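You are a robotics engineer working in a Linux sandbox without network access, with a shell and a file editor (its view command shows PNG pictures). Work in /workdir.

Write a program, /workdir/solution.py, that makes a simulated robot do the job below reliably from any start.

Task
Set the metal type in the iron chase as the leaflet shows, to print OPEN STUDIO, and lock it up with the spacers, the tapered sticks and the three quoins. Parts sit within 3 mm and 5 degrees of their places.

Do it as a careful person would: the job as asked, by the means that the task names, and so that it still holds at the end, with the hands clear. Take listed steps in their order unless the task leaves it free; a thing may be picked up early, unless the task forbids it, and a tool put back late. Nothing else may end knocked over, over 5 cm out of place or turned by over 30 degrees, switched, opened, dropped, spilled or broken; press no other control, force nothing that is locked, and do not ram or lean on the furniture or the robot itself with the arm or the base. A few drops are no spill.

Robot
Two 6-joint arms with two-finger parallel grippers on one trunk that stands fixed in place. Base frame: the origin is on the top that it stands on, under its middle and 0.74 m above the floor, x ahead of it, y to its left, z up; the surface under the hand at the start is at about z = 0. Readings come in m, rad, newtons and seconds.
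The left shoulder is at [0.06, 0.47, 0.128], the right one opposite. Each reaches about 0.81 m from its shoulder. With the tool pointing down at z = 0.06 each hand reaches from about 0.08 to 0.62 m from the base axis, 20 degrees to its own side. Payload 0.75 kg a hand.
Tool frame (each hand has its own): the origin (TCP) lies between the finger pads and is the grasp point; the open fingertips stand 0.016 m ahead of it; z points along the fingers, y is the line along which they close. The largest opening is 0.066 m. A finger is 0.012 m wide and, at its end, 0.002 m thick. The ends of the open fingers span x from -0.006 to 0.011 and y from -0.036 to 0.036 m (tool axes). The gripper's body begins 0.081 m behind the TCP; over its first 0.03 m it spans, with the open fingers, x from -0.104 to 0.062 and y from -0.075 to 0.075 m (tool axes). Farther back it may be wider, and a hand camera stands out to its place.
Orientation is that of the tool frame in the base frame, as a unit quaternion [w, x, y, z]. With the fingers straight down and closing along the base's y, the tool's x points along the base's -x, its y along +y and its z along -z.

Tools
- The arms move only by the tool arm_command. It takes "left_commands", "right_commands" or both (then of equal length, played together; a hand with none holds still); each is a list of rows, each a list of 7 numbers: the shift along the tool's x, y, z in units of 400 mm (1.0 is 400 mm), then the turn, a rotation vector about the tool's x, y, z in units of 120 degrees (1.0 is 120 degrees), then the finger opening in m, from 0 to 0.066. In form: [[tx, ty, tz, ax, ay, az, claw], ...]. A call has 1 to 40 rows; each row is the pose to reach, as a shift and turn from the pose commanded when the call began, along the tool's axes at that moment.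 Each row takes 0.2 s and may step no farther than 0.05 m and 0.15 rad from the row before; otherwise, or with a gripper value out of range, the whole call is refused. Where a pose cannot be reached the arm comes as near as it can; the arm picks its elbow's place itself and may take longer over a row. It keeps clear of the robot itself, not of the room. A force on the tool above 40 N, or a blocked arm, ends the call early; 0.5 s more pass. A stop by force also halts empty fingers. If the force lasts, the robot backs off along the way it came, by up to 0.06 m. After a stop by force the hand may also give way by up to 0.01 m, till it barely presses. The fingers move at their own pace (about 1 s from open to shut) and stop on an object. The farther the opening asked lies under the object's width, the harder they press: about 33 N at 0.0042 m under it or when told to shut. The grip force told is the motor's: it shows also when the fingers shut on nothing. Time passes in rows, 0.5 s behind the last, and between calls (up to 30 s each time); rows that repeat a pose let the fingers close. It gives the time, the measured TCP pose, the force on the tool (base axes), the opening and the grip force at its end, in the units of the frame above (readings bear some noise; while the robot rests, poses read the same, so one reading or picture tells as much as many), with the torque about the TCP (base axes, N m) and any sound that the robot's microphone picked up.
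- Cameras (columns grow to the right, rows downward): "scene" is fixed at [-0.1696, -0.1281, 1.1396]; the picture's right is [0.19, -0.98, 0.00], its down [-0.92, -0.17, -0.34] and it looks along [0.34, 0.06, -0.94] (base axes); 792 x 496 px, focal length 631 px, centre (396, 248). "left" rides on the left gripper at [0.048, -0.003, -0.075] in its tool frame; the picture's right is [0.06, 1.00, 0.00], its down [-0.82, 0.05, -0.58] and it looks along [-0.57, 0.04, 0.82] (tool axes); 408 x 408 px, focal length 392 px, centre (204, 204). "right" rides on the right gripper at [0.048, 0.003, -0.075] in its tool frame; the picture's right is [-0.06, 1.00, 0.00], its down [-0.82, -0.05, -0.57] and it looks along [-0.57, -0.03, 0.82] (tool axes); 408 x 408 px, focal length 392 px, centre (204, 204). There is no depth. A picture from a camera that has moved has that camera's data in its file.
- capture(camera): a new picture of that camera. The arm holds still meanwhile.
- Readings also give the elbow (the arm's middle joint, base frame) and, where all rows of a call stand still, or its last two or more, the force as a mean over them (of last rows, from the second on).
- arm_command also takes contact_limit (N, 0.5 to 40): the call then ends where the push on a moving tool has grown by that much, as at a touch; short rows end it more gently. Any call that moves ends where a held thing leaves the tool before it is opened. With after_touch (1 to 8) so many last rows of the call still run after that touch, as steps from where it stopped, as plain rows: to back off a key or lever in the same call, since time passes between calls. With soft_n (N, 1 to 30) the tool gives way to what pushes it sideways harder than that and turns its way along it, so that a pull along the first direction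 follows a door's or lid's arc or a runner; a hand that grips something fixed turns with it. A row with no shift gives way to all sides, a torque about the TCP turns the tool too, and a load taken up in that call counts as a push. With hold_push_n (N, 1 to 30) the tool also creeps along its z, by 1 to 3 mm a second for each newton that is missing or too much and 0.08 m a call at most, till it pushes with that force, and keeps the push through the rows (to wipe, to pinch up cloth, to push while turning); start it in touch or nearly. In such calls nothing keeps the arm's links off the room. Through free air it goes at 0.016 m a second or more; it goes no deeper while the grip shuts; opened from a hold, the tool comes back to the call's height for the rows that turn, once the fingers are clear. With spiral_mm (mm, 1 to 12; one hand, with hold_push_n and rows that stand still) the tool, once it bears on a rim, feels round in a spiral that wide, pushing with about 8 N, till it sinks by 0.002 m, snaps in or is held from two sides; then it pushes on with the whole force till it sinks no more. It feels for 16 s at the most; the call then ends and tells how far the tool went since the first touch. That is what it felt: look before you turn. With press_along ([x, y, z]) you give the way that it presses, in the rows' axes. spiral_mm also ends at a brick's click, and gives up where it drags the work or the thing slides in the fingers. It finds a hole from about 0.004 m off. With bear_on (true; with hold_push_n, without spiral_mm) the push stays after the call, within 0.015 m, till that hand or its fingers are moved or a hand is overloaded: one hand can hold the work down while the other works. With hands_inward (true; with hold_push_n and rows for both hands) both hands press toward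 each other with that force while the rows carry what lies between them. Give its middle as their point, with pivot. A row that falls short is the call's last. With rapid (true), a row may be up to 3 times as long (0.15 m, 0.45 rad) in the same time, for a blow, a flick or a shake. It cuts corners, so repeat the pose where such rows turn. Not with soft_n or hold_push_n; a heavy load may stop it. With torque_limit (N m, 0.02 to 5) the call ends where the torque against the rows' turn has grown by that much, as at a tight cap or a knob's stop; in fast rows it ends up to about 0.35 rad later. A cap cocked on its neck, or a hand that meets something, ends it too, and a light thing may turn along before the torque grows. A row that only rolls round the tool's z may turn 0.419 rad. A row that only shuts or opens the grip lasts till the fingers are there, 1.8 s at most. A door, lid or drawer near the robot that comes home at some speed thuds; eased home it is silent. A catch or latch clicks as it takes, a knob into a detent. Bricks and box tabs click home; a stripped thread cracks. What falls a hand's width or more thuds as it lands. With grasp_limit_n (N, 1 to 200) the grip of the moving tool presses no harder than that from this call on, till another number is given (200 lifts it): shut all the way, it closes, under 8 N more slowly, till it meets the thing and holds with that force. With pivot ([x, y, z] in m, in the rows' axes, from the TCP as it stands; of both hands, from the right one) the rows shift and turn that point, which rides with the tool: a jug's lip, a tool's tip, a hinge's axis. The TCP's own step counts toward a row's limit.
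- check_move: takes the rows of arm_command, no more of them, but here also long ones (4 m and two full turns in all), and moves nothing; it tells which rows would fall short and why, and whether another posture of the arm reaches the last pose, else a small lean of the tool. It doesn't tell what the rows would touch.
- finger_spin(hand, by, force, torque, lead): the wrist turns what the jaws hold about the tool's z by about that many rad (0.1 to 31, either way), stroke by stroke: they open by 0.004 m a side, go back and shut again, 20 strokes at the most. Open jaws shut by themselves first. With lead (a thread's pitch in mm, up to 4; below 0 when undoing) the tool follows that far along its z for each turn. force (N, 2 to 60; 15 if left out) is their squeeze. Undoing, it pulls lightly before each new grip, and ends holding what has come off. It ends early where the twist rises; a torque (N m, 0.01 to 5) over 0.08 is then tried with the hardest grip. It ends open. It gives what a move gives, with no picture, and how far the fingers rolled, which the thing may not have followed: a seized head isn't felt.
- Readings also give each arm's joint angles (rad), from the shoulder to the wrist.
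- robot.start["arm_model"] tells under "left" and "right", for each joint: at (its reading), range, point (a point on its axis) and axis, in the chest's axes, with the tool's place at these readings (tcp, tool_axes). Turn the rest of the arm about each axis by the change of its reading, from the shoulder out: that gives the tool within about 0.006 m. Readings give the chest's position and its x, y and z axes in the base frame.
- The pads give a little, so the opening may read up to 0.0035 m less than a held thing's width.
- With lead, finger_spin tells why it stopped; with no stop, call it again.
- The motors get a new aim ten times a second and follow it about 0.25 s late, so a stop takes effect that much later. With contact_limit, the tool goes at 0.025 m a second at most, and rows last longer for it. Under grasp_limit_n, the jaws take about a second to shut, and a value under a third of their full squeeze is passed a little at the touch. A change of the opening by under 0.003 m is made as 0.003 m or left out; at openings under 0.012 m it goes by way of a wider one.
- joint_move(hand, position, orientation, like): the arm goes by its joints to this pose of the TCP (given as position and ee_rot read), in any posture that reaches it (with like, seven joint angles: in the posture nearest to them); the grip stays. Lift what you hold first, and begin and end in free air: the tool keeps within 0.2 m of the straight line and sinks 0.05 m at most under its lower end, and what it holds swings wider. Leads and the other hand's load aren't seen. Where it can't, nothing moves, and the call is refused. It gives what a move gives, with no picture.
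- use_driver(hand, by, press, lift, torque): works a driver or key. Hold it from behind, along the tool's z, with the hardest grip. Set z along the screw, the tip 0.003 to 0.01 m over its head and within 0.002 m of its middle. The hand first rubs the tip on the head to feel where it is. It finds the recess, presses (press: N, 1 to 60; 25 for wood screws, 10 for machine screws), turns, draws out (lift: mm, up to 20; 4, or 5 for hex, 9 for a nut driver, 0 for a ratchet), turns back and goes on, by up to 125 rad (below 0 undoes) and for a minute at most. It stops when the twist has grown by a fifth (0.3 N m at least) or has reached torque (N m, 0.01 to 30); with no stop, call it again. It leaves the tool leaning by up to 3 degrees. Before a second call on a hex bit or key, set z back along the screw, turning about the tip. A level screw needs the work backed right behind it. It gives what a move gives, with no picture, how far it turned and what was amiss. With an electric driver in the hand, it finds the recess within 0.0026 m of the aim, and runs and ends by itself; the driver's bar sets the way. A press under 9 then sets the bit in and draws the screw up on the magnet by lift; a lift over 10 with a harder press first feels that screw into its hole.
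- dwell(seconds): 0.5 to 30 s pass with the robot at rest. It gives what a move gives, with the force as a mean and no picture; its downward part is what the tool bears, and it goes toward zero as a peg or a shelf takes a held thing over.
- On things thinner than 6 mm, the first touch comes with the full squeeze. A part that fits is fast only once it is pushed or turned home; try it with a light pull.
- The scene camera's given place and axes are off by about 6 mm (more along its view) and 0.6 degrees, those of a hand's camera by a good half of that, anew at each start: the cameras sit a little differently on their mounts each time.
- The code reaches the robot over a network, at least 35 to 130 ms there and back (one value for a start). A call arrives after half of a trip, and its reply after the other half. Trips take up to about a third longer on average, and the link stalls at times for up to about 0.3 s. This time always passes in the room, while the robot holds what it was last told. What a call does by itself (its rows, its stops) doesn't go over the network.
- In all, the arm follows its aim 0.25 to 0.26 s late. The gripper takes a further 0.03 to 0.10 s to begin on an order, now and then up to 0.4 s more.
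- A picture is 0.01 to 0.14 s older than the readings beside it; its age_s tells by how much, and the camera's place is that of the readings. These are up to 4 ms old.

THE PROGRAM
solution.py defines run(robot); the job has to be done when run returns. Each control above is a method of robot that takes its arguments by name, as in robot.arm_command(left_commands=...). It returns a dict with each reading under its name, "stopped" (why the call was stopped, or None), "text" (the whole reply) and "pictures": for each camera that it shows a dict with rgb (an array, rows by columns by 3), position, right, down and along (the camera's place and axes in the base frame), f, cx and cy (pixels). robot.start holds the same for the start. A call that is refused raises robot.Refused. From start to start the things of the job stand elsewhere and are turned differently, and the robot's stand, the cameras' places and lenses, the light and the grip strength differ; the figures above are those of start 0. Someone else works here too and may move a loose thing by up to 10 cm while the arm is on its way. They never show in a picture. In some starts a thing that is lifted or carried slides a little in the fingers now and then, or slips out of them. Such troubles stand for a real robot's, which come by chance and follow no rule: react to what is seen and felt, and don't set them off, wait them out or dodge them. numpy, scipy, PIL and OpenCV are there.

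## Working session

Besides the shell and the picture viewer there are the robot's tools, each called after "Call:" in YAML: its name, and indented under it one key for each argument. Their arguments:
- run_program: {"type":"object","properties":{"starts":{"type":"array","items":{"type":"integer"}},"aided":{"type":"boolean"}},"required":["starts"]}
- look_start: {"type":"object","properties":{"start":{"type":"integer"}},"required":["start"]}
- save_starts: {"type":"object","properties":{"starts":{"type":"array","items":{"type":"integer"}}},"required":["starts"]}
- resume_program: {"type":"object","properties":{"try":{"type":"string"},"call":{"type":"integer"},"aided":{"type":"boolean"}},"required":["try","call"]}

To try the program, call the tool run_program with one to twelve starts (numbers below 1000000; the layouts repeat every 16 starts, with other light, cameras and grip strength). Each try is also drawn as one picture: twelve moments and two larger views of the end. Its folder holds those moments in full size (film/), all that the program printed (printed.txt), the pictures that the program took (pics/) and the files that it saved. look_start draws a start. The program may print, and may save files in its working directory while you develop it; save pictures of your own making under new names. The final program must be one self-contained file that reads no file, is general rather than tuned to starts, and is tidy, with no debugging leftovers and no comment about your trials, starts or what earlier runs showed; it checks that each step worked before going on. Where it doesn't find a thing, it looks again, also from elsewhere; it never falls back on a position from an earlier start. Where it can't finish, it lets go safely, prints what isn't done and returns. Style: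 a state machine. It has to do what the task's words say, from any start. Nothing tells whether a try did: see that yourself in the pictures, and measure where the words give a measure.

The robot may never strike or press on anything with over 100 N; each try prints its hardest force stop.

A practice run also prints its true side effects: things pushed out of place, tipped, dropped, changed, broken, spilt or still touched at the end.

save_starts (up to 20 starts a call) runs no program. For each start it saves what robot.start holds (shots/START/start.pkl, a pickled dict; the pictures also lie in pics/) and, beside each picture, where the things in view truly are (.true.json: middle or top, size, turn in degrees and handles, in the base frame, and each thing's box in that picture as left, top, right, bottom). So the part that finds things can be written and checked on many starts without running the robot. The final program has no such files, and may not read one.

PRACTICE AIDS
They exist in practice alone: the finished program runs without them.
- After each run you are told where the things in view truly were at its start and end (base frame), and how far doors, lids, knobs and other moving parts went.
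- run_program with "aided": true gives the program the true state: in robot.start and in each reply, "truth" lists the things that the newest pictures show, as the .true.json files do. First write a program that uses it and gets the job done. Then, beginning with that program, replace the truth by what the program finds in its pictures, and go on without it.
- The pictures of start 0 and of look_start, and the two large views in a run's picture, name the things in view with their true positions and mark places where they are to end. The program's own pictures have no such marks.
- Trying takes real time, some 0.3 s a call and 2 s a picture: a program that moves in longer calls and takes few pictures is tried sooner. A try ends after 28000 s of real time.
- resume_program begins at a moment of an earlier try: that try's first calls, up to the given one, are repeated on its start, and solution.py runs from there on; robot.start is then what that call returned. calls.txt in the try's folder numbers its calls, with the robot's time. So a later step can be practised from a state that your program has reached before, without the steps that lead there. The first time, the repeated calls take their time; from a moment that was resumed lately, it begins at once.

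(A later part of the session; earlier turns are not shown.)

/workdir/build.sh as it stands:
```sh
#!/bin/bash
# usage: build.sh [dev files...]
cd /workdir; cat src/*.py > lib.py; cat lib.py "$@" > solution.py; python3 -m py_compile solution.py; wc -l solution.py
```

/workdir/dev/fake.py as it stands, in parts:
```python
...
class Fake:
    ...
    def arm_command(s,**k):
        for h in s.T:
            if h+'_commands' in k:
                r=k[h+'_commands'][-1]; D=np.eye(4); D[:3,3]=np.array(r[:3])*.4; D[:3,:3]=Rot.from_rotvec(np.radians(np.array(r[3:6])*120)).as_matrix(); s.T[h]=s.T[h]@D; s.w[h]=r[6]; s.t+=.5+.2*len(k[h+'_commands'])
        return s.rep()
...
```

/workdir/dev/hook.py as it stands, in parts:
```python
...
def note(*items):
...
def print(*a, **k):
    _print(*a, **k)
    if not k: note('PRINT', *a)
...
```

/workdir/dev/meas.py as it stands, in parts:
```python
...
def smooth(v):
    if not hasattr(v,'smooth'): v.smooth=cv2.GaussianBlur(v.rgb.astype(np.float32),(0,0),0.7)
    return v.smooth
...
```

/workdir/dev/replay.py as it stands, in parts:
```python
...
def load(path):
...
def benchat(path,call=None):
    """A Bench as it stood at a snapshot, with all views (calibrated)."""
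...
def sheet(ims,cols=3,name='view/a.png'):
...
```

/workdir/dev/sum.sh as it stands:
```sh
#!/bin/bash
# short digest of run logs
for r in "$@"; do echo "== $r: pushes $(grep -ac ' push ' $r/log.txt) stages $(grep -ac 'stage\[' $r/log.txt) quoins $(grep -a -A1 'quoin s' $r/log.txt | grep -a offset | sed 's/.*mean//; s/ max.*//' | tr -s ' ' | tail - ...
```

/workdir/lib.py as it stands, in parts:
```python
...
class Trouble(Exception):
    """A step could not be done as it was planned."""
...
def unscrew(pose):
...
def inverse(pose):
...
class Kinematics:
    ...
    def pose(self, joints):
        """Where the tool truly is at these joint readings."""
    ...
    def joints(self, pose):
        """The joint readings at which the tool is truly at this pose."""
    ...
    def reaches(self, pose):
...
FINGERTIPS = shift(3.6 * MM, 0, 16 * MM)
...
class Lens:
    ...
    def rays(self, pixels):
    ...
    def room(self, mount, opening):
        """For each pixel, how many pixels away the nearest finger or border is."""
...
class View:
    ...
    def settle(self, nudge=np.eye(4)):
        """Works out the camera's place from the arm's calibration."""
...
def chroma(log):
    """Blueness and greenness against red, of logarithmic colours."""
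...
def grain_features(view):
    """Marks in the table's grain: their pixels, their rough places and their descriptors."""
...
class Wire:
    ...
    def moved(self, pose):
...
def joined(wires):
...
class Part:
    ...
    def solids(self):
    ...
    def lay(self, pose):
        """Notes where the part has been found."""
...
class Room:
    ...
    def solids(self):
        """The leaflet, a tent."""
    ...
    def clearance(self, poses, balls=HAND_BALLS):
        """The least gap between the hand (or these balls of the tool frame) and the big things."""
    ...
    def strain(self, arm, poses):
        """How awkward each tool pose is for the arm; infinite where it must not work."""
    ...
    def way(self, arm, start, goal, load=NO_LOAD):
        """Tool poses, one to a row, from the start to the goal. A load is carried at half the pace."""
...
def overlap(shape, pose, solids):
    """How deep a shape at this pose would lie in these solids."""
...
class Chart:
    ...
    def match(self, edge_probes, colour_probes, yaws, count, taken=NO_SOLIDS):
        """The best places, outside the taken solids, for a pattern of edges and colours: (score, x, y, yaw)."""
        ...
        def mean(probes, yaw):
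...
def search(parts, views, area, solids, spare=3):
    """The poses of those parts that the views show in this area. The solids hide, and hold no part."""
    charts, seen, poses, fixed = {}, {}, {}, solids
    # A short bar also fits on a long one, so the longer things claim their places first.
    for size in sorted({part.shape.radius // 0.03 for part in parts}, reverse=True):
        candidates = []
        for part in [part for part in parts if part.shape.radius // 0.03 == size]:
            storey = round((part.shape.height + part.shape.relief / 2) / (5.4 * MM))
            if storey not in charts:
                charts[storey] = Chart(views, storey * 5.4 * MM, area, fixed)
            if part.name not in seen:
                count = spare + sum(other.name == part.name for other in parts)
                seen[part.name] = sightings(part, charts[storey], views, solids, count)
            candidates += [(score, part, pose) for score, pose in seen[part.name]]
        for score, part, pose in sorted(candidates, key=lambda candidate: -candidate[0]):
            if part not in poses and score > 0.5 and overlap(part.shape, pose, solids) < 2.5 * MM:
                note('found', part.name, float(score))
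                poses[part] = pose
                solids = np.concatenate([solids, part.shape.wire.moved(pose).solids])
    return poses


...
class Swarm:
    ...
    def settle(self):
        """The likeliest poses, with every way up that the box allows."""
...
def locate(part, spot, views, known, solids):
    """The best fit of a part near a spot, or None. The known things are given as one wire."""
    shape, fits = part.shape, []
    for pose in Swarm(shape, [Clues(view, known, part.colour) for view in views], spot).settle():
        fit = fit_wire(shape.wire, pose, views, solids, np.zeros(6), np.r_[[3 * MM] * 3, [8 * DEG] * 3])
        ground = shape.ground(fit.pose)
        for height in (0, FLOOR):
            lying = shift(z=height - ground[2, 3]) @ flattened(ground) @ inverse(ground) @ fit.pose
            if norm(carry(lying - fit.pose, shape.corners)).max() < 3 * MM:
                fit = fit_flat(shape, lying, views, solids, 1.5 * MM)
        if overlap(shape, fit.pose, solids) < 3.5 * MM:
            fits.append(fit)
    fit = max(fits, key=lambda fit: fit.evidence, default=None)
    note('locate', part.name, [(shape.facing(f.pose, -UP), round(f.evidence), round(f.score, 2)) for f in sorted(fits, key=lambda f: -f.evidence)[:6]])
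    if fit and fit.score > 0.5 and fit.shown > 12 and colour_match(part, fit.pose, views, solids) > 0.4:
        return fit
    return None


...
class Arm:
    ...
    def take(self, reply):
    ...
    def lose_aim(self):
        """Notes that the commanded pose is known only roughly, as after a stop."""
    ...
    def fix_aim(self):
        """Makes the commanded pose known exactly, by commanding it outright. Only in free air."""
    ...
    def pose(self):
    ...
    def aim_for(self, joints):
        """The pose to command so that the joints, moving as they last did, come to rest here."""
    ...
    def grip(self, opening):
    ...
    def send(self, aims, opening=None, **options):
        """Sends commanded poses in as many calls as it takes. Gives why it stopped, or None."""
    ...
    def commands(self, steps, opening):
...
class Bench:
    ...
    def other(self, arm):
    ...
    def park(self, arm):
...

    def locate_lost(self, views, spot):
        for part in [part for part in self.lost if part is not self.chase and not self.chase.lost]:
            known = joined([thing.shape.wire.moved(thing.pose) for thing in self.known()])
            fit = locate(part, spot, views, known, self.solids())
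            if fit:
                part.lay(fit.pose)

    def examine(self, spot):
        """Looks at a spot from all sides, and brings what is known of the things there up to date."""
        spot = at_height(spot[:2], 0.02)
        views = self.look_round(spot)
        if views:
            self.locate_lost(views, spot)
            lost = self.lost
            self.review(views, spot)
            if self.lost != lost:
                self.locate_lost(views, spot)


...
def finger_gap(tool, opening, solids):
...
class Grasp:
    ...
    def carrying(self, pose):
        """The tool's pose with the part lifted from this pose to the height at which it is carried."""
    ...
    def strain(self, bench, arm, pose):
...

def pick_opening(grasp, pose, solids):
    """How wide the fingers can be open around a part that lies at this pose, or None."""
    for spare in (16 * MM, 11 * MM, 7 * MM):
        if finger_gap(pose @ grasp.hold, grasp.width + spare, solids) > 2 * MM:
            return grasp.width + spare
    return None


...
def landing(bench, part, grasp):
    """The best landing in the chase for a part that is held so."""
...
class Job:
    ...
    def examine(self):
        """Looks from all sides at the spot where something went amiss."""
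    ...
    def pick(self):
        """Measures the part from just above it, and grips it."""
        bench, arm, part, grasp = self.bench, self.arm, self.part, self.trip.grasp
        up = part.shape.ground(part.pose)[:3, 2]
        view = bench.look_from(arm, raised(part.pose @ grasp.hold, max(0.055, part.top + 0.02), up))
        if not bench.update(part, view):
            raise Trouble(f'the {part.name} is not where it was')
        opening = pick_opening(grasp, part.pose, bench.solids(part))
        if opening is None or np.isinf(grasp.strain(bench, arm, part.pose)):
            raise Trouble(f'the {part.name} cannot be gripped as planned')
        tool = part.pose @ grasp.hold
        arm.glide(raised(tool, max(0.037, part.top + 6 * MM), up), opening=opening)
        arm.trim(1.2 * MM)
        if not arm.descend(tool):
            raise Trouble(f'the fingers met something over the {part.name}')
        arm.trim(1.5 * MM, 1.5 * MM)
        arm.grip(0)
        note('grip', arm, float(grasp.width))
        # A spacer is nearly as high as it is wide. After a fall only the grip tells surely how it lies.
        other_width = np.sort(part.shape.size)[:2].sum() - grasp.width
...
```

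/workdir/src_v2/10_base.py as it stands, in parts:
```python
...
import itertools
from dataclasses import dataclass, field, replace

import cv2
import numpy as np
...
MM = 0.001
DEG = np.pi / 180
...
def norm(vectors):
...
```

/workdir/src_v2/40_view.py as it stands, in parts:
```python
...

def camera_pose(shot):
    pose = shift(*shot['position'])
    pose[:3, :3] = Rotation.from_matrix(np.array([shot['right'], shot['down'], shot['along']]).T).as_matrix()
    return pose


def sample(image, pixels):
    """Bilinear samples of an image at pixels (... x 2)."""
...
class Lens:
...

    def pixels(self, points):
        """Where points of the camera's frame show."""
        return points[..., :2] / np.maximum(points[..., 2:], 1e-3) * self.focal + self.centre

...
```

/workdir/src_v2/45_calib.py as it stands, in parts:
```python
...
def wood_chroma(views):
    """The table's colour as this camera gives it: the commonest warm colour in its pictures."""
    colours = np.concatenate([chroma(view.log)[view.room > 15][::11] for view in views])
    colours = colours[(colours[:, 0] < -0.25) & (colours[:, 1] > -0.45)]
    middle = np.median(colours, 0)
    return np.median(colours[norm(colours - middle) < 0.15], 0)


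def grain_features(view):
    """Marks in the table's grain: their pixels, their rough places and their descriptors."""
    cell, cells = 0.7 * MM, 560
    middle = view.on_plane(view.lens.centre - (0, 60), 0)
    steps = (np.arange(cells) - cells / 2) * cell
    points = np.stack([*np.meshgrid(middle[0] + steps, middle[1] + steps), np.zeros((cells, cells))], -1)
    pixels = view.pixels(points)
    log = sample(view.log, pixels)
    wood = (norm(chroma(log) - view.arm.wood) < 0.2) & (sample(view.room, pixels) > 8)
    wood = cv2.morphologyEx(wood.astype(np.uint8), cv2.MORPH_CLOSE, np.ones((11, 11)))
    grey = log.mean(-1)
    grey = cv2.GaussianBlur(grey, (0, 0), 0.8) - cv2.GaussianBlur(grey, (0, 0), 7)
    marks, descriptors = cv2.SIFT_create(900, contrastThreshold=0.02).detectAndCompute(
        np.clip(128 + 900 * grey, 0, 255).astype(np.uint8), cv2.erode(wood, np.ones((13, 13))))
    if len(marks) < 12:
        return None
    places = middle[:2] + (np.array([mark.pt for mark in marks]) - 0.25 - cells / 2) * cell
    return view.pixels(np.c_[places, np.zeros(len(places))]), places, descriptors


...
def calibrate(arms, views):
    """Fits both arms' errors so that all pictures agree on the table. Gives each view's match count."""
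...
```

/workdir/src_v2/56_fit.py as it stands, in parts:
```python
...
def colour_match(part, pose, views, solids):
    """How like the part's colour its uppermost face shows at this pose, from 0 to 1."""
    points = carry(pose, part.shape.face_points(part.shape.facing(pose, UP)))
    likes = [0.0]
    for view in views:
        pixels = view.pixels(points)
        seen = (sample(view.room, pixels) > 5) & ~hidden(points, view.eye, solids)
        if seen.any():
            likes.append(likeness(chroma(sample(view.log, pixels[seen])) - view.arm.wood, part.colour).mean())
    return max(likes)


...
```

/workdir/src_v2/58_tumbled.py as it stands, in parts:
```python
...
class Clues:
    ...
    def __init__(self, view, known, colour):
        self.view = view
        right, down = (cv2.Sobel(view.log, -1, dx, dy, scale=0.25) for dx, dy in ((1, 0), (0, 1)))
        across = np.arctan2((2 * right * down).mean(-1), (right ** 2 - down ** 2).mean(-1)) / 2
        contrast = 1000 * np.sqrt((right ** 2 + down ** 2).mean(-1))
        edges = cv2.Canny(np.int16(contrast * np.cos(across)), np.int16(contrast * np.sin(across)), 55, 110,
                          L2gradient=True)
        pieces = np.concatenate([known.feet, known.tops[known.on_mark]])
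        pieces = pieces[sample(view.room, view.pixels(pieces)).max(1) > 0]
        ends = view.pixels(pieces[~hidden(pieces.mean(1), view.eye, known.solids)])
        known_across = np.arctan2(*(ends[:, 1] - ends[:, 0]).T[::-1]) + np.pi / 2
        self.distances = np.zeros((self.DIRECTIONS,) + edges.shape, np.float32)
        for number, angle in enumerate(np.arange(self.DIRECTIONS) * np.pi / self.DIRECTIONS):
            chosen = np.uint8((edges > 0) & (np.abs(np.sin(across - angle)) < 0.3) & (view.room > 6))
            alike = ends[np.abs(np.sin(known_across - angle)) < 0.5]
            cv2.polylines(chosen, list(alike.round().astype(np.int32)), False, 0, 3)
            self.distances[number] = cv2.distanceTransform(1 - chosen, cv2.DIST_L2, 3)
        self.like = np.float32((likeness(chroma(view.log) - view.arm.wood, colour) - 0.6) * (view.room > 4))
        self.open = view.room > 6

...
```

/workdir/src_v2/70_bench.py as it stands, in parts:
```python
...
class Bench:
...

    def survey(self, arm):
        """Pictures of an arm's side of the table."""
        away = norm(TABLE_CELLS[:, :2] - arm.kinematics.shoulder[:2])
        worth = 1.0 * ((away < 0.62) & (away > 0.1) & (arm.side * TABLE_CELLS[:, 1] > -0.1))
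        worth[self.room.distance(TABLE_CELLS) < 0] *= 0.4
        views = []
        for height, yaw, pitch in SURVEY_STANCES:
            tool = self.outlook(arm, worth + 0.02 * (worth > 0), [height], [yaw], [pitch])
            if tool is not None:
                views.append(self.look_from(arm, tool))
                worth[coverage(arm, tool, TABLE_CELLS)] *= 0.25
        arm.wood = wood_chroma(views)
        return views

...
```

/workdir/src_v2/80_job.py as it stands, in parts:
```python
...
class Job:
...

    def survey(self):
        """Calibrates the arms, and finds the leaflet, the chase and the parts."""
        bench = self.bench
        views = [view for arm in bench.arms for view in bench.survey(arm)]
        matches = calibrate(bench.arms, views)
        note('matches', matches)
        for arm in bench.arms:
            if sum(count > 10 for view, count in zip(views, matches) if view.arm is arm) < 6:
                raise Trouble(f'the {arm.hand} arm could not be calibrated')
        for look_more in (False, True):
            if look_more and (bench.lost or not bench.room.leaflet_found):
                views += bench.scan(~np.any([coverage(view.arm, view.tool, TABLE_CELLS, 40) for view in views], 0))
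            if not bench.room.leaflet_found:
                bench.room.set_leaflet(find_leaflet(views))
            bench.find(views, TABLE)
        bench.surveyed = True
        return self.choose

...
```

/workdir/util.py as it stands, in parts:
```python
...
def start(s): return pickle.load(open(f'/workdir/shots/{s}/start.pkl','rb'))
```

View /workdir/view/a.png

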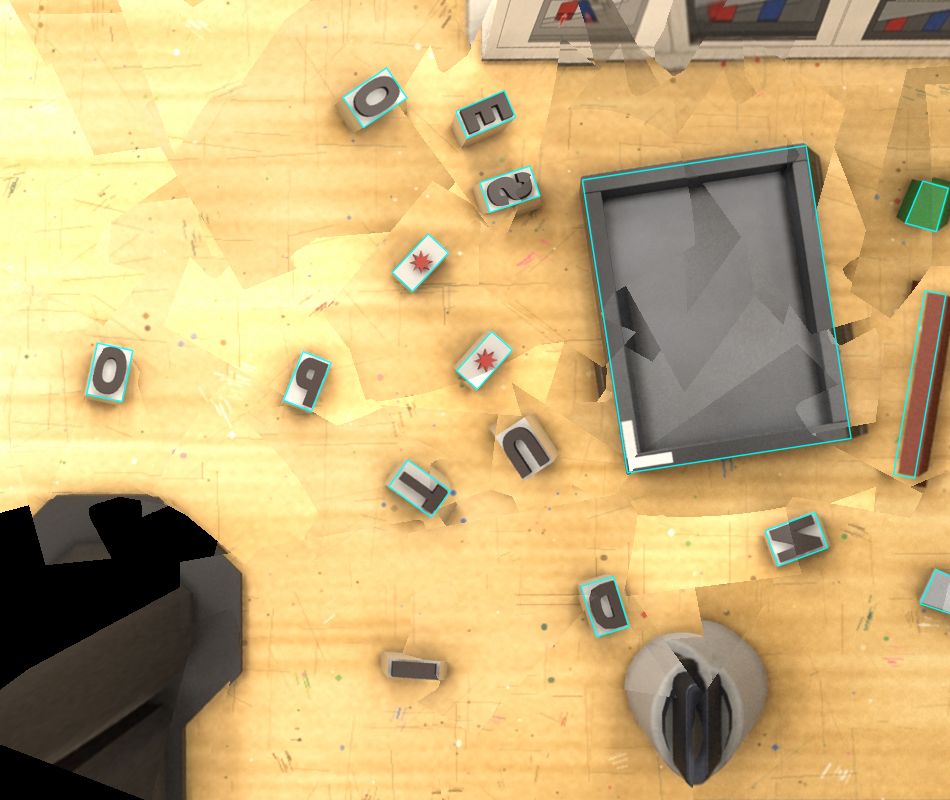

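```bash
cd /workdir; python3 - <<'E'
import sys,glob; sys.path.insert(0,'dev')
from replay import *
b,views,d=benchat('runs/025_start20',135)
sheet([cv2.resize(views[k].rgb,(306,306)) for k in (0,2,4,7,12,15,19,24)],4)
for r in sorted(glob.glob('runs/02[35]_*')):
    arms,views,d=load(r); out=''
    for a,w in zip(arms,d['wood']):
        vs=[v for v in views[:28] if v.arm is a]
        px=np.concatenate([v.smooth[v.room>15][::7] for v in vs]); c=chroma(np.log(px+8)); m=(c[:,0]<-0.25)&(c[:,1]>-0.45)
        un=m&(px.max(1)<245)
        out+=f' | wood{w.round(2)} unsat{np.median(c[un],0).round(2)} sat {np.mean(px[m,0]>250):.2f} rgb{np.median(px[m],0).round()}'
    print(r[5:],out, 'zero', open(r+'/log.txt').readline().count(' 0'))
E
```

```text
023_start11  | wood[-0.58 -0.19] unsat[-0.58 -0.19] sat 0.00 rgb[161. 131.  85.] | wood[-0.48 -0.13] unsat[-0.48 -0.13] sat 0.00 rgb[186. 162. 110.] zero 2
023_start12  | wood[-0.52 -0.14] unsat[-0.52 -0.14] sat 0.00 rgb[186. 161. 106.] | wood[-0.56 -0.16] unsat[-0.56 -0.16] sat 0.00 rgb[180. 152.  99.] zero 0
023_start2  | wood[-0.49 -0.11] unsat[-0.49 -0.11] sat 0.00 rgb[177. 157. 104.] | wood[-0.59 -0.18] unsat[-0.59 -0.18] sat 0.00 rgb[191. 158. 102.] zero 4
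023_start6  | wood[-0.47 -0.11] unsat[-0.47 -0.11] sat 0.00 rgb[183. 163. 110.] | wood[-0.56 -0.16] unsat[-0.57 -0.17] sat 0.08 rgb[212. 178. 116.] zero 0
023_start8  | wood[-0.52 -0.12] unsat[-0.52 -0.12] sat 0.00 rgb[188. 166. 107.] | wood[-0.63 -0.19] unsat[-0.63 -0.19] sat 0.01 rgb[195. 160.  98.] zero 2
023_start9  | wood[-0.52 -0.14] unsat[-0.53 -0.15] sat 0.09 rgb[224. 193. 129.] | wood[-0.51 -0.14] unsat[-0.52 -0.14] sat 0.05 rgb[205. 177. 119.] zero 3
025_start16  | wood[-0.71 -0.22] unsat[-0.7  -0.22] sat 0.18 rgb[223. 178. 107.] | wood[-0.7  -0.22] unsat[-0.69 -0.21] sat 0.00 rgb[189. 151.  90.] zero 1
025_start17  | wood[-0.49 -0.15] unsat[-0.49 -0.15] sat 0.03 rgb[219. 187. 130.] | wood[-0.5  -0.16] unsat[-0.5  -0.16] sat 0.01 rgb[201. 170. 117.] zero 0
025_start19  | wood[-0.61 -0.2 ] unsat[-0.64 -0.21] sat 0.26 rgb[234. 189. 122.] | wood[-0.56 -0.16] unsat[-0.57 -0.16] sat 0.04 rgb[208. 176. 114.] zero 4
025_start20  | wood[-0.51 -0.12] unsat[-0.65 -0.22] sat 0.64 rgb[254. 216. 140.] | wood[-0.65 -0.21] unsat[-0.66 -0.22] sat 0.24 rgb[232. 187. 117.] zero 11
025_start21  | wood[-0.56 -0.14] unsat[-0.58 -0.15] sat 0.32 rgb[232. 199. 129.] | wood[-0.54 -0.15] unsat[-0.54 -0.15] sat 0.01 rgb[205. 176. 114.] zero 1
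025_start23  | wood[-0.52 -0.14] unsat[-0.55 -0.16] sat 0.37 rgb[243. 210. 141.] | wood[-0.52 -0.14] unsat[-0.54 -0.14] sat 0.19 rgb[228. 196. 130.] zero 0
025_start26  | wood[-0.57 -0.17] unsat[-0.57 -0.16] sat 0.00 rgb[184. 155. 101.] | wood[-0.55 -0.15] unsat[-0.55 -0.15] sat 0.00 rgb[171. 146.  95.] zero 0
025_start29  | wood[-0.56 -0.15] unsat[-0.56 -0.15] sat 0.00 rgb[219. 187. 121.] | wood[-0.63 -0.2 ] unsat[-0.64 -0.21] sat 0.23 rgb[231. 187. 118.] zero 1
```

View /workdir/view/a.png

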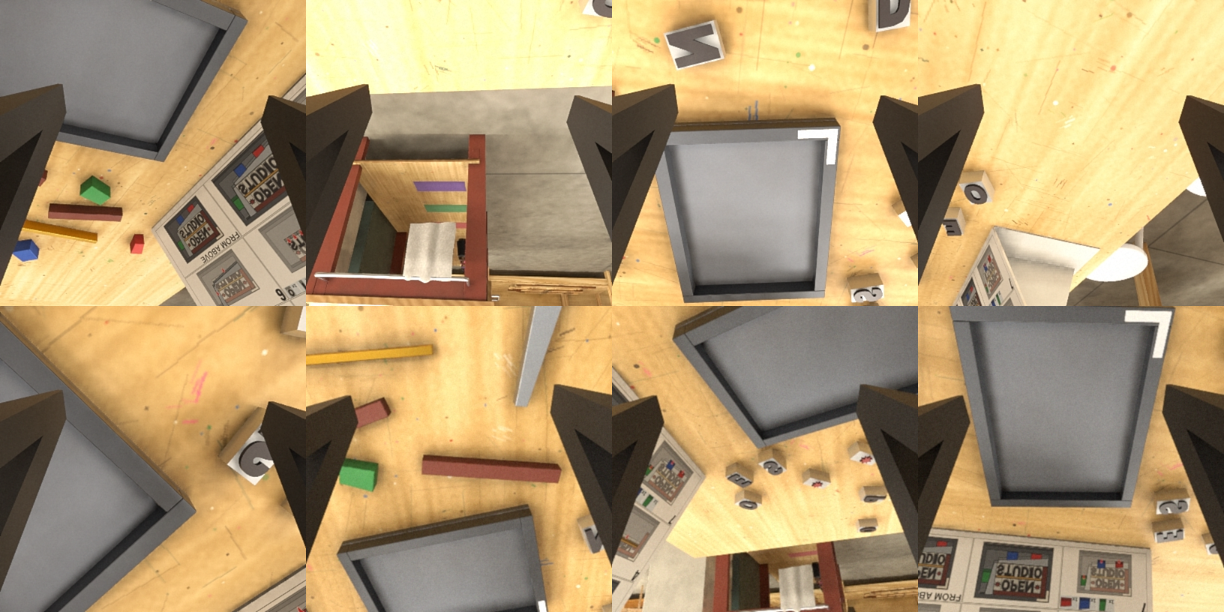

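```bash
cd /workdir; grep -n "chroma(\|\.wood" src/*.py | cut -c1-170; cat dev/surv.py; python3 - <<'E'
import re
def sub(p,a,b,n=1):
    s=open(p).read(); assert s.count(a)>=1,(p,a); open(p,'w').write(s.replace(a,b))
sub('src/40_view.py',"""    def pixels(self, points):
        return self.lens.pixels((points""","""    @cached_property
    def tint(self):
        \"\"\"Each pixel's chroma against the table's. Where a warm colour is burnt out, it counts as table.\"\"\"
        burnt = (self.smooth[..., 0] > BURNT) & (self.smooth[..., 2] < 0.87 * BURNT)
        return np.float32((chroma(self.log) - self.arm.wood) * ~burnt[..., None])

    def pixels(self, points):
        return self.lens.pixels((points""")
sub('src/40_view.py',"def camera_pose(shot):","BURNT = 247\n\n\ndef camera_pose(shot):")
sub('src/10_base.py',"from dataclasses import dataclass, field, replace\n","from dataclasses import dataclass, field, replace\nfrom functools import cached_property\n")
sub('src/45_calib.py',"chroma(view.log)[view.room > 15][::11]","chroma(view.log)[(view.room > 15) & (view.smooth.max(-1) < BURNT)][::11]")
sub('src/45_calib.py',"""    log = sample(view.log, pixels)
    wood = (norm(chroma(log) - view.arm.wood) < 0.2)""","""    wood = (norm(sample(view.tint, pixels)) < 0.2)""")
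sub('src/45_calib.py',"grey = log.mean(-1)","grey = sample(view.log, pixels).mean(-1)")
sub('src/56_fit.py',"chroma(sample(view.log, pixels[seen])) - view.arm.wood","sample(view.tint, pixels[seen])")
sub('src/57_search.py',"chroma(log) - view.arm.wood","sample(view.tint, pixels)")
sub('src/58_tumbled.py',"chroma(view.log) - view.arm.wood","view.tint")
E
./build.sh dev/hook.py
cat > dev/cal.py <<'E'
import sys,time; sys.path.insert(0,'/workdir/dev')
from replay import *
for r in sys.argv[1:]:
    arms,views,d=load(r); views=views[:28]; t=time.time()
    for a in arms: a.wood=wood_chroma([v for v in views if v.arm is a])
    m=calibrate(arms,views)
    print(r[5:],m, 'was',open(r+'/log.txt').readline().split('matches')[1].strip()[:0], '%.0fs'%(time.time()-t))
    print('    change', [ (lambda e:(np.abs(e[:6]).max()/DEG).round(2))(a.kinematics.errors-e) for a,e in zip(arms,d['errors'])], [((a.kinematics.errors-e)[12:15]/MM).round(1) for a,e in zip(arms,d['errors'])])
E
python3 dev/cal.py runs/025_start20 runs/025_start19 runs/023_start2; head -qn1 runs/025_start19/log.txt runs/023_start2/log.txt
```

```text
src/40_view.py:73:def chroma(log):
src/45_calib.py:8:def wood_chroma(views):
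src/45_calib.py:10:    colours = np.concatenate([chroma(view.log)[view.room > 15][::11] for view in views])
src/45_calib.py:24:    wood = (norm(chroma(log) - view.arm.wood) < 0.2) & (sample(view.room, pixels) > 8)
src/56_fit.py:127:            likes.append(likeness(chroma(sample(view.log, pixels[seen])) - view.arm.wood, part.colour).mean())
src/57_search.py:31:            layers = [share ** 4 * power / (power + 0.1 ** 2), chroma(log) - view.arm.wood, np.ones_like(power)]
src/58_tumbled.py:31:        self.like = np.float32((likeness(chroma(view.log) - view.arm.wood, colour) - 0.6) * (view.room > 4))
src/60_arm.py:17:        self.wood = None
src/70_bench.py:130:        arm.wood = wood_chroma(views)
from dev.replay import *
import time,resource
for run in sys.argv[1:]:
    b,views,d=benchat('runs/'+run,1000); first=d['snaps'][min(k for k in d['snaps'] if k>3)]['poses']
    vs=views[:28]; m=calibrate(b.arms,vs); sc=[]
    lib.note=lambda *a: sc.append((round(a[-1],2),a[1] if a[0]=='found' else a[0]))
    b.set_parts=[]
    for p in [b.chase]+b.parts: p.lost=True; p.pose=shift(.3)
    t=time.time(); find_leaflet(vs); b.find(vs,TABLE); bad=[]
    for p in b.known():
        e=min(norm(carry(p.pose-q@f,p.shape.corners)).max() for o,q in zip([b.chase]+b.parts,first) if o.name==p.name and q is not None for f in [np.eye(4)]+[HALF_TURN]*p.reversible)
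        if e>2.5*MM: bad.append((p.name,round(e/MM)))
    print(run,[int(sum(k>10 for v,k in zip(vs,m) if v.arm is a)) for a in b.arms],'lost',[p.name for p in b.lost],'bad',bad,sorted(sc)[:3],sc[:2],round(time.time()-t),resource.getrusage(0).ru_maxrss//1000,flush=True)
2494 solution.py
025_start20 [73 50 15 81 30 68 59 93 79 74 51 68 97 81 77  0  0 74 51 12 44 86 36  0  0 25  0  0] was  6s
    change [np.float64(0.13), np.float64(0.17)] [array([-0.3, -0.3, -0.1]), array([-1.3,  0.7,  1.3])]
025_start19 [ 16  36  40  59  53   0  58 138  68   0  81  66   0  80 172  95  82  36  95 108  49  33  77  88 134 134   0  44] was  6s
    change [np.float64(0.02), np.float64(0.0)] [array([0. , 0.1, 0.1]), array([ 0., -0.,  0.])]
023_start2 [119  34  60  34  91   0 175  18  54  36  49   0  18 131 137 170  62 205  77  45 138 116  62 119   0 137  77   0] was  6s
    change [np.float64(0.0), np.float64(0.0)] [array([ 0., -0., -0.]), array([ 0., -0., -0.])]
67 matches [ 16  36  40  59  53   0  52 138  68   0  81  66   0  74 172  95  82  36  95 108  49  33  77  88 134 134   0  44]
64 matches [119  34  60  34  91   0 175  18  54  36  49   0  18 131 137 170  62 205  77  45 138 116  62 119   0 137  77   0]
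```

```bash
cd /workdir; cat > dev/cal2.py <<'E'
import sys,time; sys.path.insert(0,'/workdir/dev')
from replay import *
def guided(views, gate=0.006, dist=260):
    found = [(number, grain_features(view)) for number, view in enumerate(views)]
    rows = []
    for (i, first), (j, second) in itertools.combinations([item for item in found if item[1]], 2):
        gaps = np.hypot(*(first[1].T[:, :, None] - second[1].T[:, None, :]))
        pairs = np.array([(p.queryIdx, p.trainIdx) for p in cv2.BFMatcher().match(first[2], second[2], mask=(gaps < gate).astype(np.uint8)) if p.distance < dist])
        if len(pairs) < 8: continue
        warp, agree = cv2.estimateAffine2D(first[1][pairs[:, 0]] / MM, second[1][pairs[:, 1]] / MM, ransacReprojThreshold=0.9)
        if warp is None or agree.sum() < 8: continue
        pairs = pairs[agree[:, 0] > 0]
        for a, b in pairs[::len(pairs) // 50 + 1]:
            rows.append(np.r_[i, j, views[i].lens.rays(first[0][a]), views[j].lens.rays(second[0][b])])
    return np.array(rows).reshape(-1, 8)
old=lib.match_grain
def tip(a): # fingertip in camera frame and heights at a few poses
    return (inverse(a.kinematics.mount)@FINGERTIPS)[:3,3]/MM
def hs(a,J): return a.kinematics.pose(J)[:,2,3]/MM
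for r in sys.argv[1:]:
    arms,allv,d=load(r); views=allv[:28]
    for a in arms: a.wood=wood_chroma([v for v in views if v.arm is a])
    J=[np.array([v.joints for v in allv[28:] if v.arm is a]) for a in arms]; res=[]
    lib.match_grain=old; m=calibrate(arms,views); res.append([(tip(a),hs(a,j)) for a,j in zip(arms,J)]); print(r[5:],m)
    lib.match_grain=guided; m=calibrate(arms,views); res.append([(tip(a),hs(a,j)) for a,j in zip(arms,J)]); print('  guided  ',m)
    more=views+allv[28::max(1,(len(allv)-28)//24)][:24]
    for v in more: v.settle()
    m=calibrate(arms,more); ref=[(tip(a),hs(a,j)) for a,j in zip(arms,J)]
    for name,x in zip(('first','guided'),res): print('  ',name,[( (t-t0).round(1).tolist(), round(float(np.abs(h-h0).max()),1)) for (t,h),(t0,h0) in zip(x,ref)])
E
python3 dev/cal2.py runs/025_start20 runs/025_start19 runs/023_start2
```

```text
025_start20 [73 50 15 81 30 68 59 93 79 74 51 68 97 81 77  0  0 74 51 12 44 86 36  0  0 25  0  0]
  guided   [ 89  72  27  83  50  80  97 130  90  79  82  64  91 113  85   8   8  96  54  42  46  90  33  20   0  47   0   0]
   first [([-0.2, -0.4, 0.6], 0.8), ([0.3, 0.1, -0.1], 0.4)]
   guided [([-0.3, -0.2, 0.6], 0.6), ([0.3, 0.1, -0.1], 0.3)]
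025_start19 [ 16  36  40  59  53   0  58 138  68   0  81  66   0  80 172  95  82  36  95 108  49  33  77  88 134 134   0  44]
  guided   [ 54  59  56  70  69  18  61 118  62   0 111 123   0 124 160 132  90  66 102 107  46  29  78 157 150 121   0  59]
   first [([-0.1, -0.1, 0.0], 0.7), ([-0.0, -0.1, 0.1], 0.4)]
   guided [([-0.0, 0.0, -0.0], 0.3), ([0.0, 0.1, 0.0], 0.3)]
023_start2 [119  34  60  34  91   0 175  18  54  36  49   0  18 131 137 170  62 205  77  45 138 116  62 119   0 137  77   0]
  guided   [109  54  78  47  89   0 183  17  55  29  56   0  23 120 164 129  55 198 108  84 146 149  60 151   8 159  93  10]
   first [([-0.1, -0.2, 0.2], 0.3), ([-0.1, 0.2, -0.3], 0.3)]
   guided [([0.0, -0.2, 0.2], 0.6), ([-0.0, 0.2, -0.2], 0.3)]
```

```bash
cd /workdir; python3 - <<'E'
def sub(p,a,b,n=1):
    s=open(p).read(); assert s.count(a)>=1,(p,a); open(p,'w').write(s.replace(a,b))
s=open('src/80_job.py').read()
old=s[s.index("    def survey(self):"):s.index("        for look_more in (False, True):")]
sub('src/80_job.py',old,'''    def survey(self):
        """Calibrates the arms, and finds the leaflet, the chase and the parts."""
        bench, views = self.bench, []
        linked = dict.fromkeys(bench.arms, 0)
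        for turned in (0, 30, -30):
            unsure = [arm for arm in bench.arms if linked[arm] < 9]
            if unsure:
                views += [view for arm in unsure for view in bench.survey(arm, turned)]
                matches = calibrate(bench.arms, views)
                note('matches', matches)
                linked = {arm: sum(view.arm is arm for view in itertools.compress(views, matches > 10)) for arm in bench.arms}
        if min(linked.values()) < 6:
            raise Trouble('the arms could not be calibrated')
''')
sub('src/70_bench.py','''    def survey(self, arm):
        """Pictures of an arm's side of the table."""''','''    def survey(self, arm, turned):
        """Pictures of an arm's side of the table, with all the stances turned by so many degrees."""''')
sub('src/70_bench.py',"[height], [yaw], [pitch])","[height], [yaw + turned], [pitch])")
sub('src/70_bench.py',"        arm.wood = wood_chroma(views)\n","        arm.wood = wood_chroma(views) if arm.wood is None else arm.wood\n")
sub('dev/surv.py',"vs=views[:28]; m=","vs=views[:28]\n    for a in b.arms: a.wood=wood_chroma([v for v in vs if v.arm is a])\n    m=")
E
./build.sh dev/hook.py; PYTHONPATH=. python3 dev/surv.py 025_start20 025_start19 025_start23 025_start16 | cut -c1-260; grep -a "long spacer\|PRINT" runs/025_start19/log.txt | head -14 | cut -c1-130
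```

```text
2498 solution.py
67 found long spacer 0.8356
161 plan long spacer right cost2.2 w17 lean10 
164 long spacer s0.79 n11 d[-0.2  0.6 -0. ][ 0.  -0.   0.6] 0.9964
164 PRINT Trouble: the long spacer cannot be gripped as planned.
174 long spacer s0.80 n75 d[ 0.3 -0.5 -0. ][-0.  -0.  -0.6] 0.9981
178 plan long spacer right cost4.7 w17 lean10 
181 long spacer s0.80 n13 d[-0.1  0.6 -0. ][0.  0.  0.5] 0.9978
181 PRINT Trouble: the long spacer cannot be gripped as planned.
191 long spacer s0.85 n77 d[ 0.1 -0.7 -0. ][ 0.  -0.  -0.5] 0.9994
195 plan long spacer right cost5.0 w17 lean10 stage[ 300. -165.]
198 long spacer s0.84 n10 d[ 0.2 -0.8 -0. ][-0.   0.   0.4] 0.9989
212 plan long spacer right cost0.8 w17 lean0 
214 long spacer s0.81 n12 d[ 0.1  0.9 -0. ][ 0.  0. -0.] 0.9926
230 long spacer s0.81 n20 d[-1.   0.3 -0. ][-0.   0.  -0.4] 0.9976Traceback (most recent call last):
  File "/workdir/dev/surv.py", line 1, in <module>
    from dev.replay import *
  File "/workdir/dev/replay.py", line 4, in <module>
    import lib
  File "/workdir/lib.py", line 12, in <module>
    import cv2
ModuleNotFoundError: No module named 'cv2'
```

Call:
save_starts:
  starts: [32,33,34,35,36,37,38,39,40,41,42,43,44,45,46,47,48,49,50,51]

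```text
shots/32: start.pkl, pics/000_scene.true.json, pics/000_right.true.json, pics/000_left.true.json
shots/33: start.pkl, pics/000_scene.true.json, pics/000_right.true.json, pics/000_left.true.json
shots/34: start.pkl, pics/000_scene.true.json, pics/000_right.true.json, pics/000_left.true.json
shots/35: start.pkl, pics/000_scene.true.json, pics/000_right.true.json, pics/000_left.true.json
shots/36: start.pkl, pics/000_scene.true.json, pics/000_right.true.json, pics/000_left.true.json
shots/37: start.pkl, pics/000_scene.true.json, pics/000_right.true.json, pics/000_left.true.json
shots/38: start.pkl, pics/000_scene.true.json, pics/000_right.true.json, pics/000_left.true.json
shots/39: start.pkl, pics/000_scene.true.json, pics/000_right.true.json, pics/000_left.true.json
shots/40: start.pkl, pics/000_scene.true.json, pics/000_right.true.json, pics/000_left.true.json
shots/41: start.pkl, pics/000_scene.true.json, pics/000_right.true.json, pics/000_left.true.json
shots/42: start.pkl, pics/000_scene.true.json, pics/000_right.true.json, pics/000_left.true.json
shots/43: start.pkl, pics/000_scene.true.json, pics/000_right.true.json, pics/000_left.true.json
shots/44: start.pkl, pics/000_scene.true.json, pics/000_right.true.json, pics/000_left.true.json
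shots/45: start.pkl, pics/000_scene.true.json, pics/000_right.true.json, pics/000_left.true.json
shots/46: start.pkl, pics/000_scene.true.json, pics/000_right.true.json, pics/000_left.true.json
shots/47: start.pkl, pics/000_scene.true.json, pics/000_right.true.json, pics/000_left.true.json
shots/48: start.pkl, pics/000_scene.true.json, pics/000_right.true.json, pics/000_left.true.json
shots/49: start.pkl, pics/000_scene.true.json, pics/000_right.true.json, pics/000_left.true.json
shots/50: start.pkl, pics/000_scene.true.json, pics/000_right.true.json, pics/000_left.true.json
shots/51: start.pkl, pics/000_scene.true.json, pics/000_right.true.json, pics/000_left.true.json
```

```bash
cd /workdir; python3 -m dev.surv 025_start20 025_start19 025_start23 025_start16 | cut -c1-260
```

```text
025_start20 [14, 7] lost ['D block'] bad [('I block', 375), ('U block', 187)] [(0.67, 'leaflet'), (0.74, 'I block'), (0.74, 'short stick')] [(0.67, 'leaflet'), (0.83, 'chase')] 16 1542
025_start19 [12, 13] lost ['short stick'] bad [] [(0.64, 'thin strip'), (0.75, 'I block'), (0.78, 'N block')] [(0.79, 'leaflet'), (0.84, 'chase')] 17 2322
025_start23 [14, 14] lost [] bad [] [(0.72, 'thin strip'), (0.78, 'star block'), (0.79, 'O block')] [(0.87, 'leaflet'), (0.88, 'chase')] 17 2322
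025_start16 [14, 13] lost [] bad [] [(0.69, 'E block'), (0.72, 'leaflet'), (0.74, 'I block')] [(0.72, 'leaflet'), (0.87, 'chase')] 16 2322
```

Call:
save_starts:
  starts: [52,53,54,55,56,57,58,59,60,61,62,63,64,65,66,67,68,69,70,71]

```text
shots/52: start.pkl, pics/000_scene.true.json, pics/000_right.true.json, pics/000_left.true.json
shots/53: start.pkl, pics/000_scene.true.json, pics/000_right.true.json, pics/000_left.true.json
shots/54: start.pkl, pics/000_scene.true.json, pics/000_right.true.json, pics/000_left.true.json
shots/55: start.pkl, pics/000_scene.true.json, pics/000_right.true.json, pics/000_left.true.json
shots/56: start.pkl, pics/000_scene.true.json, pics/000_right.true.json, pics/000_left.true.json
shots/57: start.pkl, pics/000_scene.true.json, pics/000_right.true.json, pics/000_left.true.json
shots/58: start.pkl, pics/000_scene.true.json, pics/000_right.true.json, pics/000_left.true.json
shots/59: start.pkl, pics/000_scene.true.json, pics/000_right.true.json, pics/000_left.true.json
shots/60: start.pkl, pics/000_scene.true.json, pics/000_right.true.json, pics/000_left.true.json
shots/61: start.pkl, pics/000_scene.true.json, pics/000_right.true.json, pics/000_left.true.json
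shots/62: start.pkl, pics/000_scene.true.json, pics/000_right.true.json, pics/000_left.true.json
shots/63: start.pkl, pics/000_scene.true.json, pics/000_right.true.json, pics/000_left.true.json
shots/64: start.pkl, pics/000_scene.true.json, pics/000_right.true.json, pics/000_left.true.json
shots/65: start.pkl, pics/000_scene.true.json, pics/000_right.true.json, pics/000_left.true.json
shots/66: start.pkl, pics/000_scene.true.json, pics/000_right.true.json, pics/000_left.true.json
shots/67: start.pkl, pics/000_scene.true.json, pics/000_right.true.json, pics/000_left.true.json
shots/68: start.pkl, pics/000_scene.true.json, pics/000_right.true.json, pics/000_left.true.json
shots/69: start.pkl, pics/000_scene.true.json, pics/000_right.true.json, pics/000_left.true.json
shots/70: start.pkl, pics/000_scene.true.json, pics/000_right.true.json, pics/000_left.true.json
shots/71: start.pkl, pics/000_scene.true.json, pics/000_right.true.json, pics/000_left.true.json
```

Call:
save_starts:
  starts: [72,73,74,75,76,77,78,79,80,81,82,83,84,85,86,87,88,89,90,91]

```text
shots/72: start.pkl, pics/000_scene.true.json, pics/000_right.true.json, pics/000_left.true.json
shots/73: start.pkl, pics/000_scene.true.json, pics/000_right.true.json, pics/000_left.true.json
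shots/74: start.pkl, pics/000_scene.true.json, pics/000_right.true.json, pics/000_left.true.json
shots/75: start.pkl, pics/000_scene.true.json, pics/000_right.true.json, pics/000_left.true.json
shots/76: start.pkl, pics/000_scene.true.json, pics/000_right.true.json, pics/000_left.true.json
shots/77: start.pkl, pics/000_scene.true.json, pics/000_right.true.json, pics/000_left.true.json
shots/78: start.pkl, pics/000_scene.true.json, pics/000_right.true.json, pics/000_left.true.json
shots/79: start.pkl, pics/000_scene.true.json, pics/000_right.true.json, pics/000_left.true.json
shots/80: start.pkl, pics/000_scene.true.json, pics/000_right.true.json, pics/000_left.true.json
shots/81: start.pkl, pics/000_scene.true.json, pics/000_right.true.json, pics/000_left.true.json
shots/82: start.pkl, pics/000_scene.true.json, pics/000_right.true.json, pics/000_left.true.json
shots/83: start.pkl, pics/000_scene.true.json, pics/000_right.true.json, pics/000_left.true.json
shots/84: start.pkl, pics/000_scene.true.json, pics/000_right.true.json, pics/000_left.true.json
shots/85: start.pkl, pics/000_scene.true.json, pics/000_right.true.json, pics/000_left.true.json
shots/86: start.pkl, pics/000_scene.true.json, pics/000_right.true.json, pics/000_left.true.json
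shots/87: start.pkl, pics/000_scene.true.json, pics/000_right.true.json, pics/000_left.true.json
shots/88: start.pkl, pics/000_scene.true.json, pics/000_right.true.json, pics/000_left.true.json
shots/89: start.pkl, pics/000_scene.true.json, pics/000_right.true.json, pics/000_left.true.json
shots/90: start.pkl, pics/000_scene.true.json, pics/000_right.true.json, pics/000_left.true.json
shots/91: start.pkl, pics/000_scene.true.json, pics/000_right.true.json, pics/000_left.true.json
```

```bash
cd /workdir; cat > dev/light.py <<'E'
import sys,glob,pickle,numpy as np,cv2
rows=[]
def stats(start):
    out=[]
    for h in ('left','right'):
        im=np.asarray(start['pictures'][h]['rgb'])[...,:3].astype(np.float32); s=cv2.GaussianBlur(im,(0,0),0.7); l=np.log(s+8)
        b,g=l[...,2]-l[...,0],l[...,1]-l[...,0]; m=(b<-0.25)&(g>-0.45)&(s[...,1]>70)
        m=cv2.erode(m.astype(np.uint8),np.ones((7,7)))>0
        if m.sum()<500: out.append((np.nan,)*5); continue
        un=m&(s.max(-1)<245)
        hp=im[...,1]-cv2.blur(im[...,1],(3,3)); noise=1.48*np.median(np.abs(hp[m]))
        gr=np.hypot(cv2.Sobel(im[...,1],-1,1,0),cv2.Sobel(im[...,1],-1,0,1))/8; wide=cv2.dilate(im[...,1],np.ones((9,9)))-cv2.erode(im[...,1],np.ones((9,9)))
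        pk=(gr>=cv2.dilate(gr,np.ones((5,5))))&(wide>70)
        out.append((np.median(s[m][:,1]),np.median(b[un]),np.median(g[un]),noise/np.median(s[m][:,1])*100,np.median((wide/gr)[pk])))
    return np.array(out)
for f in sorted(glob.glob('shots/*/start.pkl')):
    n=int(f.split('/')[1])
    if n>=32: rows.append((n,stats(pickle.load(open(f,'rb')))))
for r in glob.glob('runs/025_start2[06]'): print(r,stats(pickle.load(open(r+'/rec.pkl','rb'))['rec'][0][2]).round(2).tolist())
for k,name in enumerate(['green level','blue chroma','green chroma','noise %','edge width']):
    v=sorted((round(float(s[h,k]),2),f'{n}{"lr"[h]}') for n,s in rows for h in (0,1) if np.isfinite(s[h,k]))
    print(name,'median',v[len(v)//2][0],'low',v[:5],'high',v[-5:])
E
python3 dev/light.py 2>&1 | grep -v Warn | grep -v "out.append"
```

```text
runs/025_start26 [[165.07000732421875, -0.5600000023841858, -0.1599999964237213, 0.699999988079071, 2.240000009536743], [152.83999633789062, -0.550000011920929, -0.1599999964237213, 0.75, 2.259999990463257]]
runs/025_start20 [[170.82000732421875, -0.6700000166893005, -0.2199999988079071, 0.8700000047683716, 2.319999933242798], [192.67999267578125, -0.6899999976158142, -0.23000000417232513, 1.0199999809265137, 2.6600000858306885]]
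green level median 159.46 low [(125.09, '87r'), (125.98, '47r'), (131.02, '49l'), (134.19, '80r'), (135.36, '89l')] high [(191.23, '39l'), (191.99, '39r'), (195.32, '53r'), (205.89, '71r'), (223.63, '60r')]
blue chroma median -0.57 low [(-0.74, '73r'), (-0.7, '46l'), (-0.7, '57r'), (-0.69, '52l'), (-0.69, '70r')] high [(-0.48, '41l'), (-0.48, '50r'), (-0.48, '51l'), (-0.47, '60r'), (-0.46, '51r')]
green chroma median -0.17 low [(-0.28, '73r'), (-0.24, '52l'), (-0.22, '70r'), (-0.21, '38r'), (-0.21, '40r')] high [(-0.12, '86r'), (-0.11, '41l'), (-0.11, '51r'), (-0.11, '63l'), (-0.1, '32l')]
noise % median 0.75 low [(0.43, '39l'), (0.43, '78r'), (0.44, '79l'), (0.45, '76l'), (0.45, '80l')] high [(1.28, '81r'), (1.42, '42l'), (1.44, '36r'), (1.44, '47r'), (1.66, '52l')]
edge width median 2.28 low [(2.16, '55l'), (2.16, '56l'), (2.17, '47l'), (2.17, '86l'), (2.18, '37r')] high [(2.84, '89l'), (2.87, '36l'), (2.87, '71l'), (2.89, '63r'), (2.98, '48l')]
```

```bash
cd /workdir; cat > dev/ed.py <<'E'
def sub(p,a,b):
    p='/workdir/src/'+p+'.py'; s=open(p).read(); assert s.count(a)==1,(p,a,s.count(a)); open(p,'w').write(s.replace(a,b))
def between(p,a,b,new):
    p='/workdir/src/'+p+'.py'; s=open(p).read(); assert s.count(a)==1,(p,a,s.count(a)); i=s.index(a); j=s.index(b,i+1) if b else len(s); open(p,'w').write(s[:i]+new+s[j:])
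E
python3 - <<'E'
from dev.ed import *
between('70_bench',"    def locate_lost(","    def examine(",'''    def locate_lost(self, views, spot):
        """Finds the lost parts that lie near a spot, any way up. Where two fit the same thing, the better has it."""
        if self.chase.lost:
            return
        known = joined([thing.shape.wire.moved(thing.pose) for thing in self.known()])
        fits = [(part, locate(part, spot, views, known, self.solids())) for part in self.lost]
        for part, fit in sorted([item for item in fits if item[1]], key=lambda item: -item[1].evidence):
            if overlap(part.shape, fit.pose, self.solids()) < 3.5 * MM:
                part.lay(fit.pose)

''')
sub('58_tumbled',"fit.score > 0.5 and","fit.score > 0.6 and")
sub('57_search',"score > 0.5 and overlap","score > 0.58 and overlap")
sub('75_plan','''def pick_opening(grasp, pose, solids):
    """How wide the fingers can be open around a part that lies at this pose, or None."""
    for spare in (16 * MM, 11 * MM, 7 * MM):
        if finger_gap(pose @ grasp.hold, grasp.width + spare, solids) > 2 * MM:
            return grasp.width + spare
''','''def pick_opening(grasp, pose, solids, margins=(2 * MM,)):
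    """How wide the fingers can be open around a part that lies at this pose, or None."""
    for margin, spare in itertools.product(margins, (16 * MM, 11 * MM, 7 * MM)):
        if finger_gap(pose @ grasp.hold, grasp.width + spare, solids) > margin:
            return grasp.width + spare
''')
sub('80_job','''        opening = pick_opening(grasp, part.pose, bench.solids(part))
        if opening is None or np.isinf(grasp.strain(bench, arm, part.pose)):
            raise Trouble(f'the {part.name} cannot be gripped as planned')
        tool = part.pose @ grasp.hold
''','''        opening, tool = pick_opening(grasp, part.pose, bench.solids(part), (2 * MM, 0.7 * MM)), part.pose @ grasp.hold
        if opening is None or not arm.kinematics.reaches(tool) or bench.room.clearance(tool) < 2 * MM:
            raise Trouble(f'the {part.name} cannot be gripped as planned')
''')
E
cat > dev/drop.py <<'E'
# ======== forced drops (development) ========
DROP_P = 0.3
_Job2 = Job
class Job(_Job2):
    def __init__(s, robot):
        super().__init__(robot); s.tested = set()
        s.rng = np.random.default_rng(int(np.asarray(robot.start['pictures']['left']['rgb']).sum()) + 1)
    def bring(s):
        b, arm, part, grasp = s.bench, s.arm, s.part, s.trip.grasp
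        if part in s.tested or s.trip.stage is not None: return super().bring()
        s.tested.add(part)
        if s.rng.random() > DROP_P * (1 if part.shape.relief else 1.6): return super().bring()
        b.park(b.other(arm)); b.parked.discard(arm); arm.bias = np.zeros(6)
        poses = list(b.room.way(arm, arm.goal, grasp.carrying(landing(b, part, grasp).drop), grasp.load))
        left = norm(np.array(poses)[:, :2, 3] - poses[-1][:2, 3])
        want = s.rng.uniform(0, 0.15)
        k = int(np.argmax(left <= want)); first = poses[:max(k, 1)]; rest = (poses[max(k, 1):] + [poses[-1]] * 2)[:2]
        aims = []
        for j in arm.kinematics.joints(np.array(first + rest)):
            arm.heading = np.clip(arm.heading + (j - arm.wanted) / 0.002, -1, 1); arm.wanted = j; aims.append(arm.aim_for(j))
        if len(aims) > 6: 
            if arm.send(aims[:-6]): raise Trouble('stopped')
        tail = aims[-6:]; steps = unscrew(inverse(arm.aim) @ np.array(tail)); cmd = arm.commands(steps, 0)
        for row in cmd[arm.hand + '_commands'][-2:]: row[6] = min(0.066, grasp.width + 0.012)
        arm.take(arm.robot.arm_command(**cmd)); arm.lose_aim(); arm.fix_aim(); arm.grip(0)
        note('FORCED', part.name, 'at', (inverse(b.chase.pose) @ arm.pose)[:2, 3] / MM)
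        raise Trouble(f'forced drop of the {part.name}')
E
./build.sh dev/hook.py dev/drop.py; sed -i 's/locate\\|MEET/FORCED\\|locate\\|MEET/' dev/sum.sh
```

```text
2527 solution.py
```

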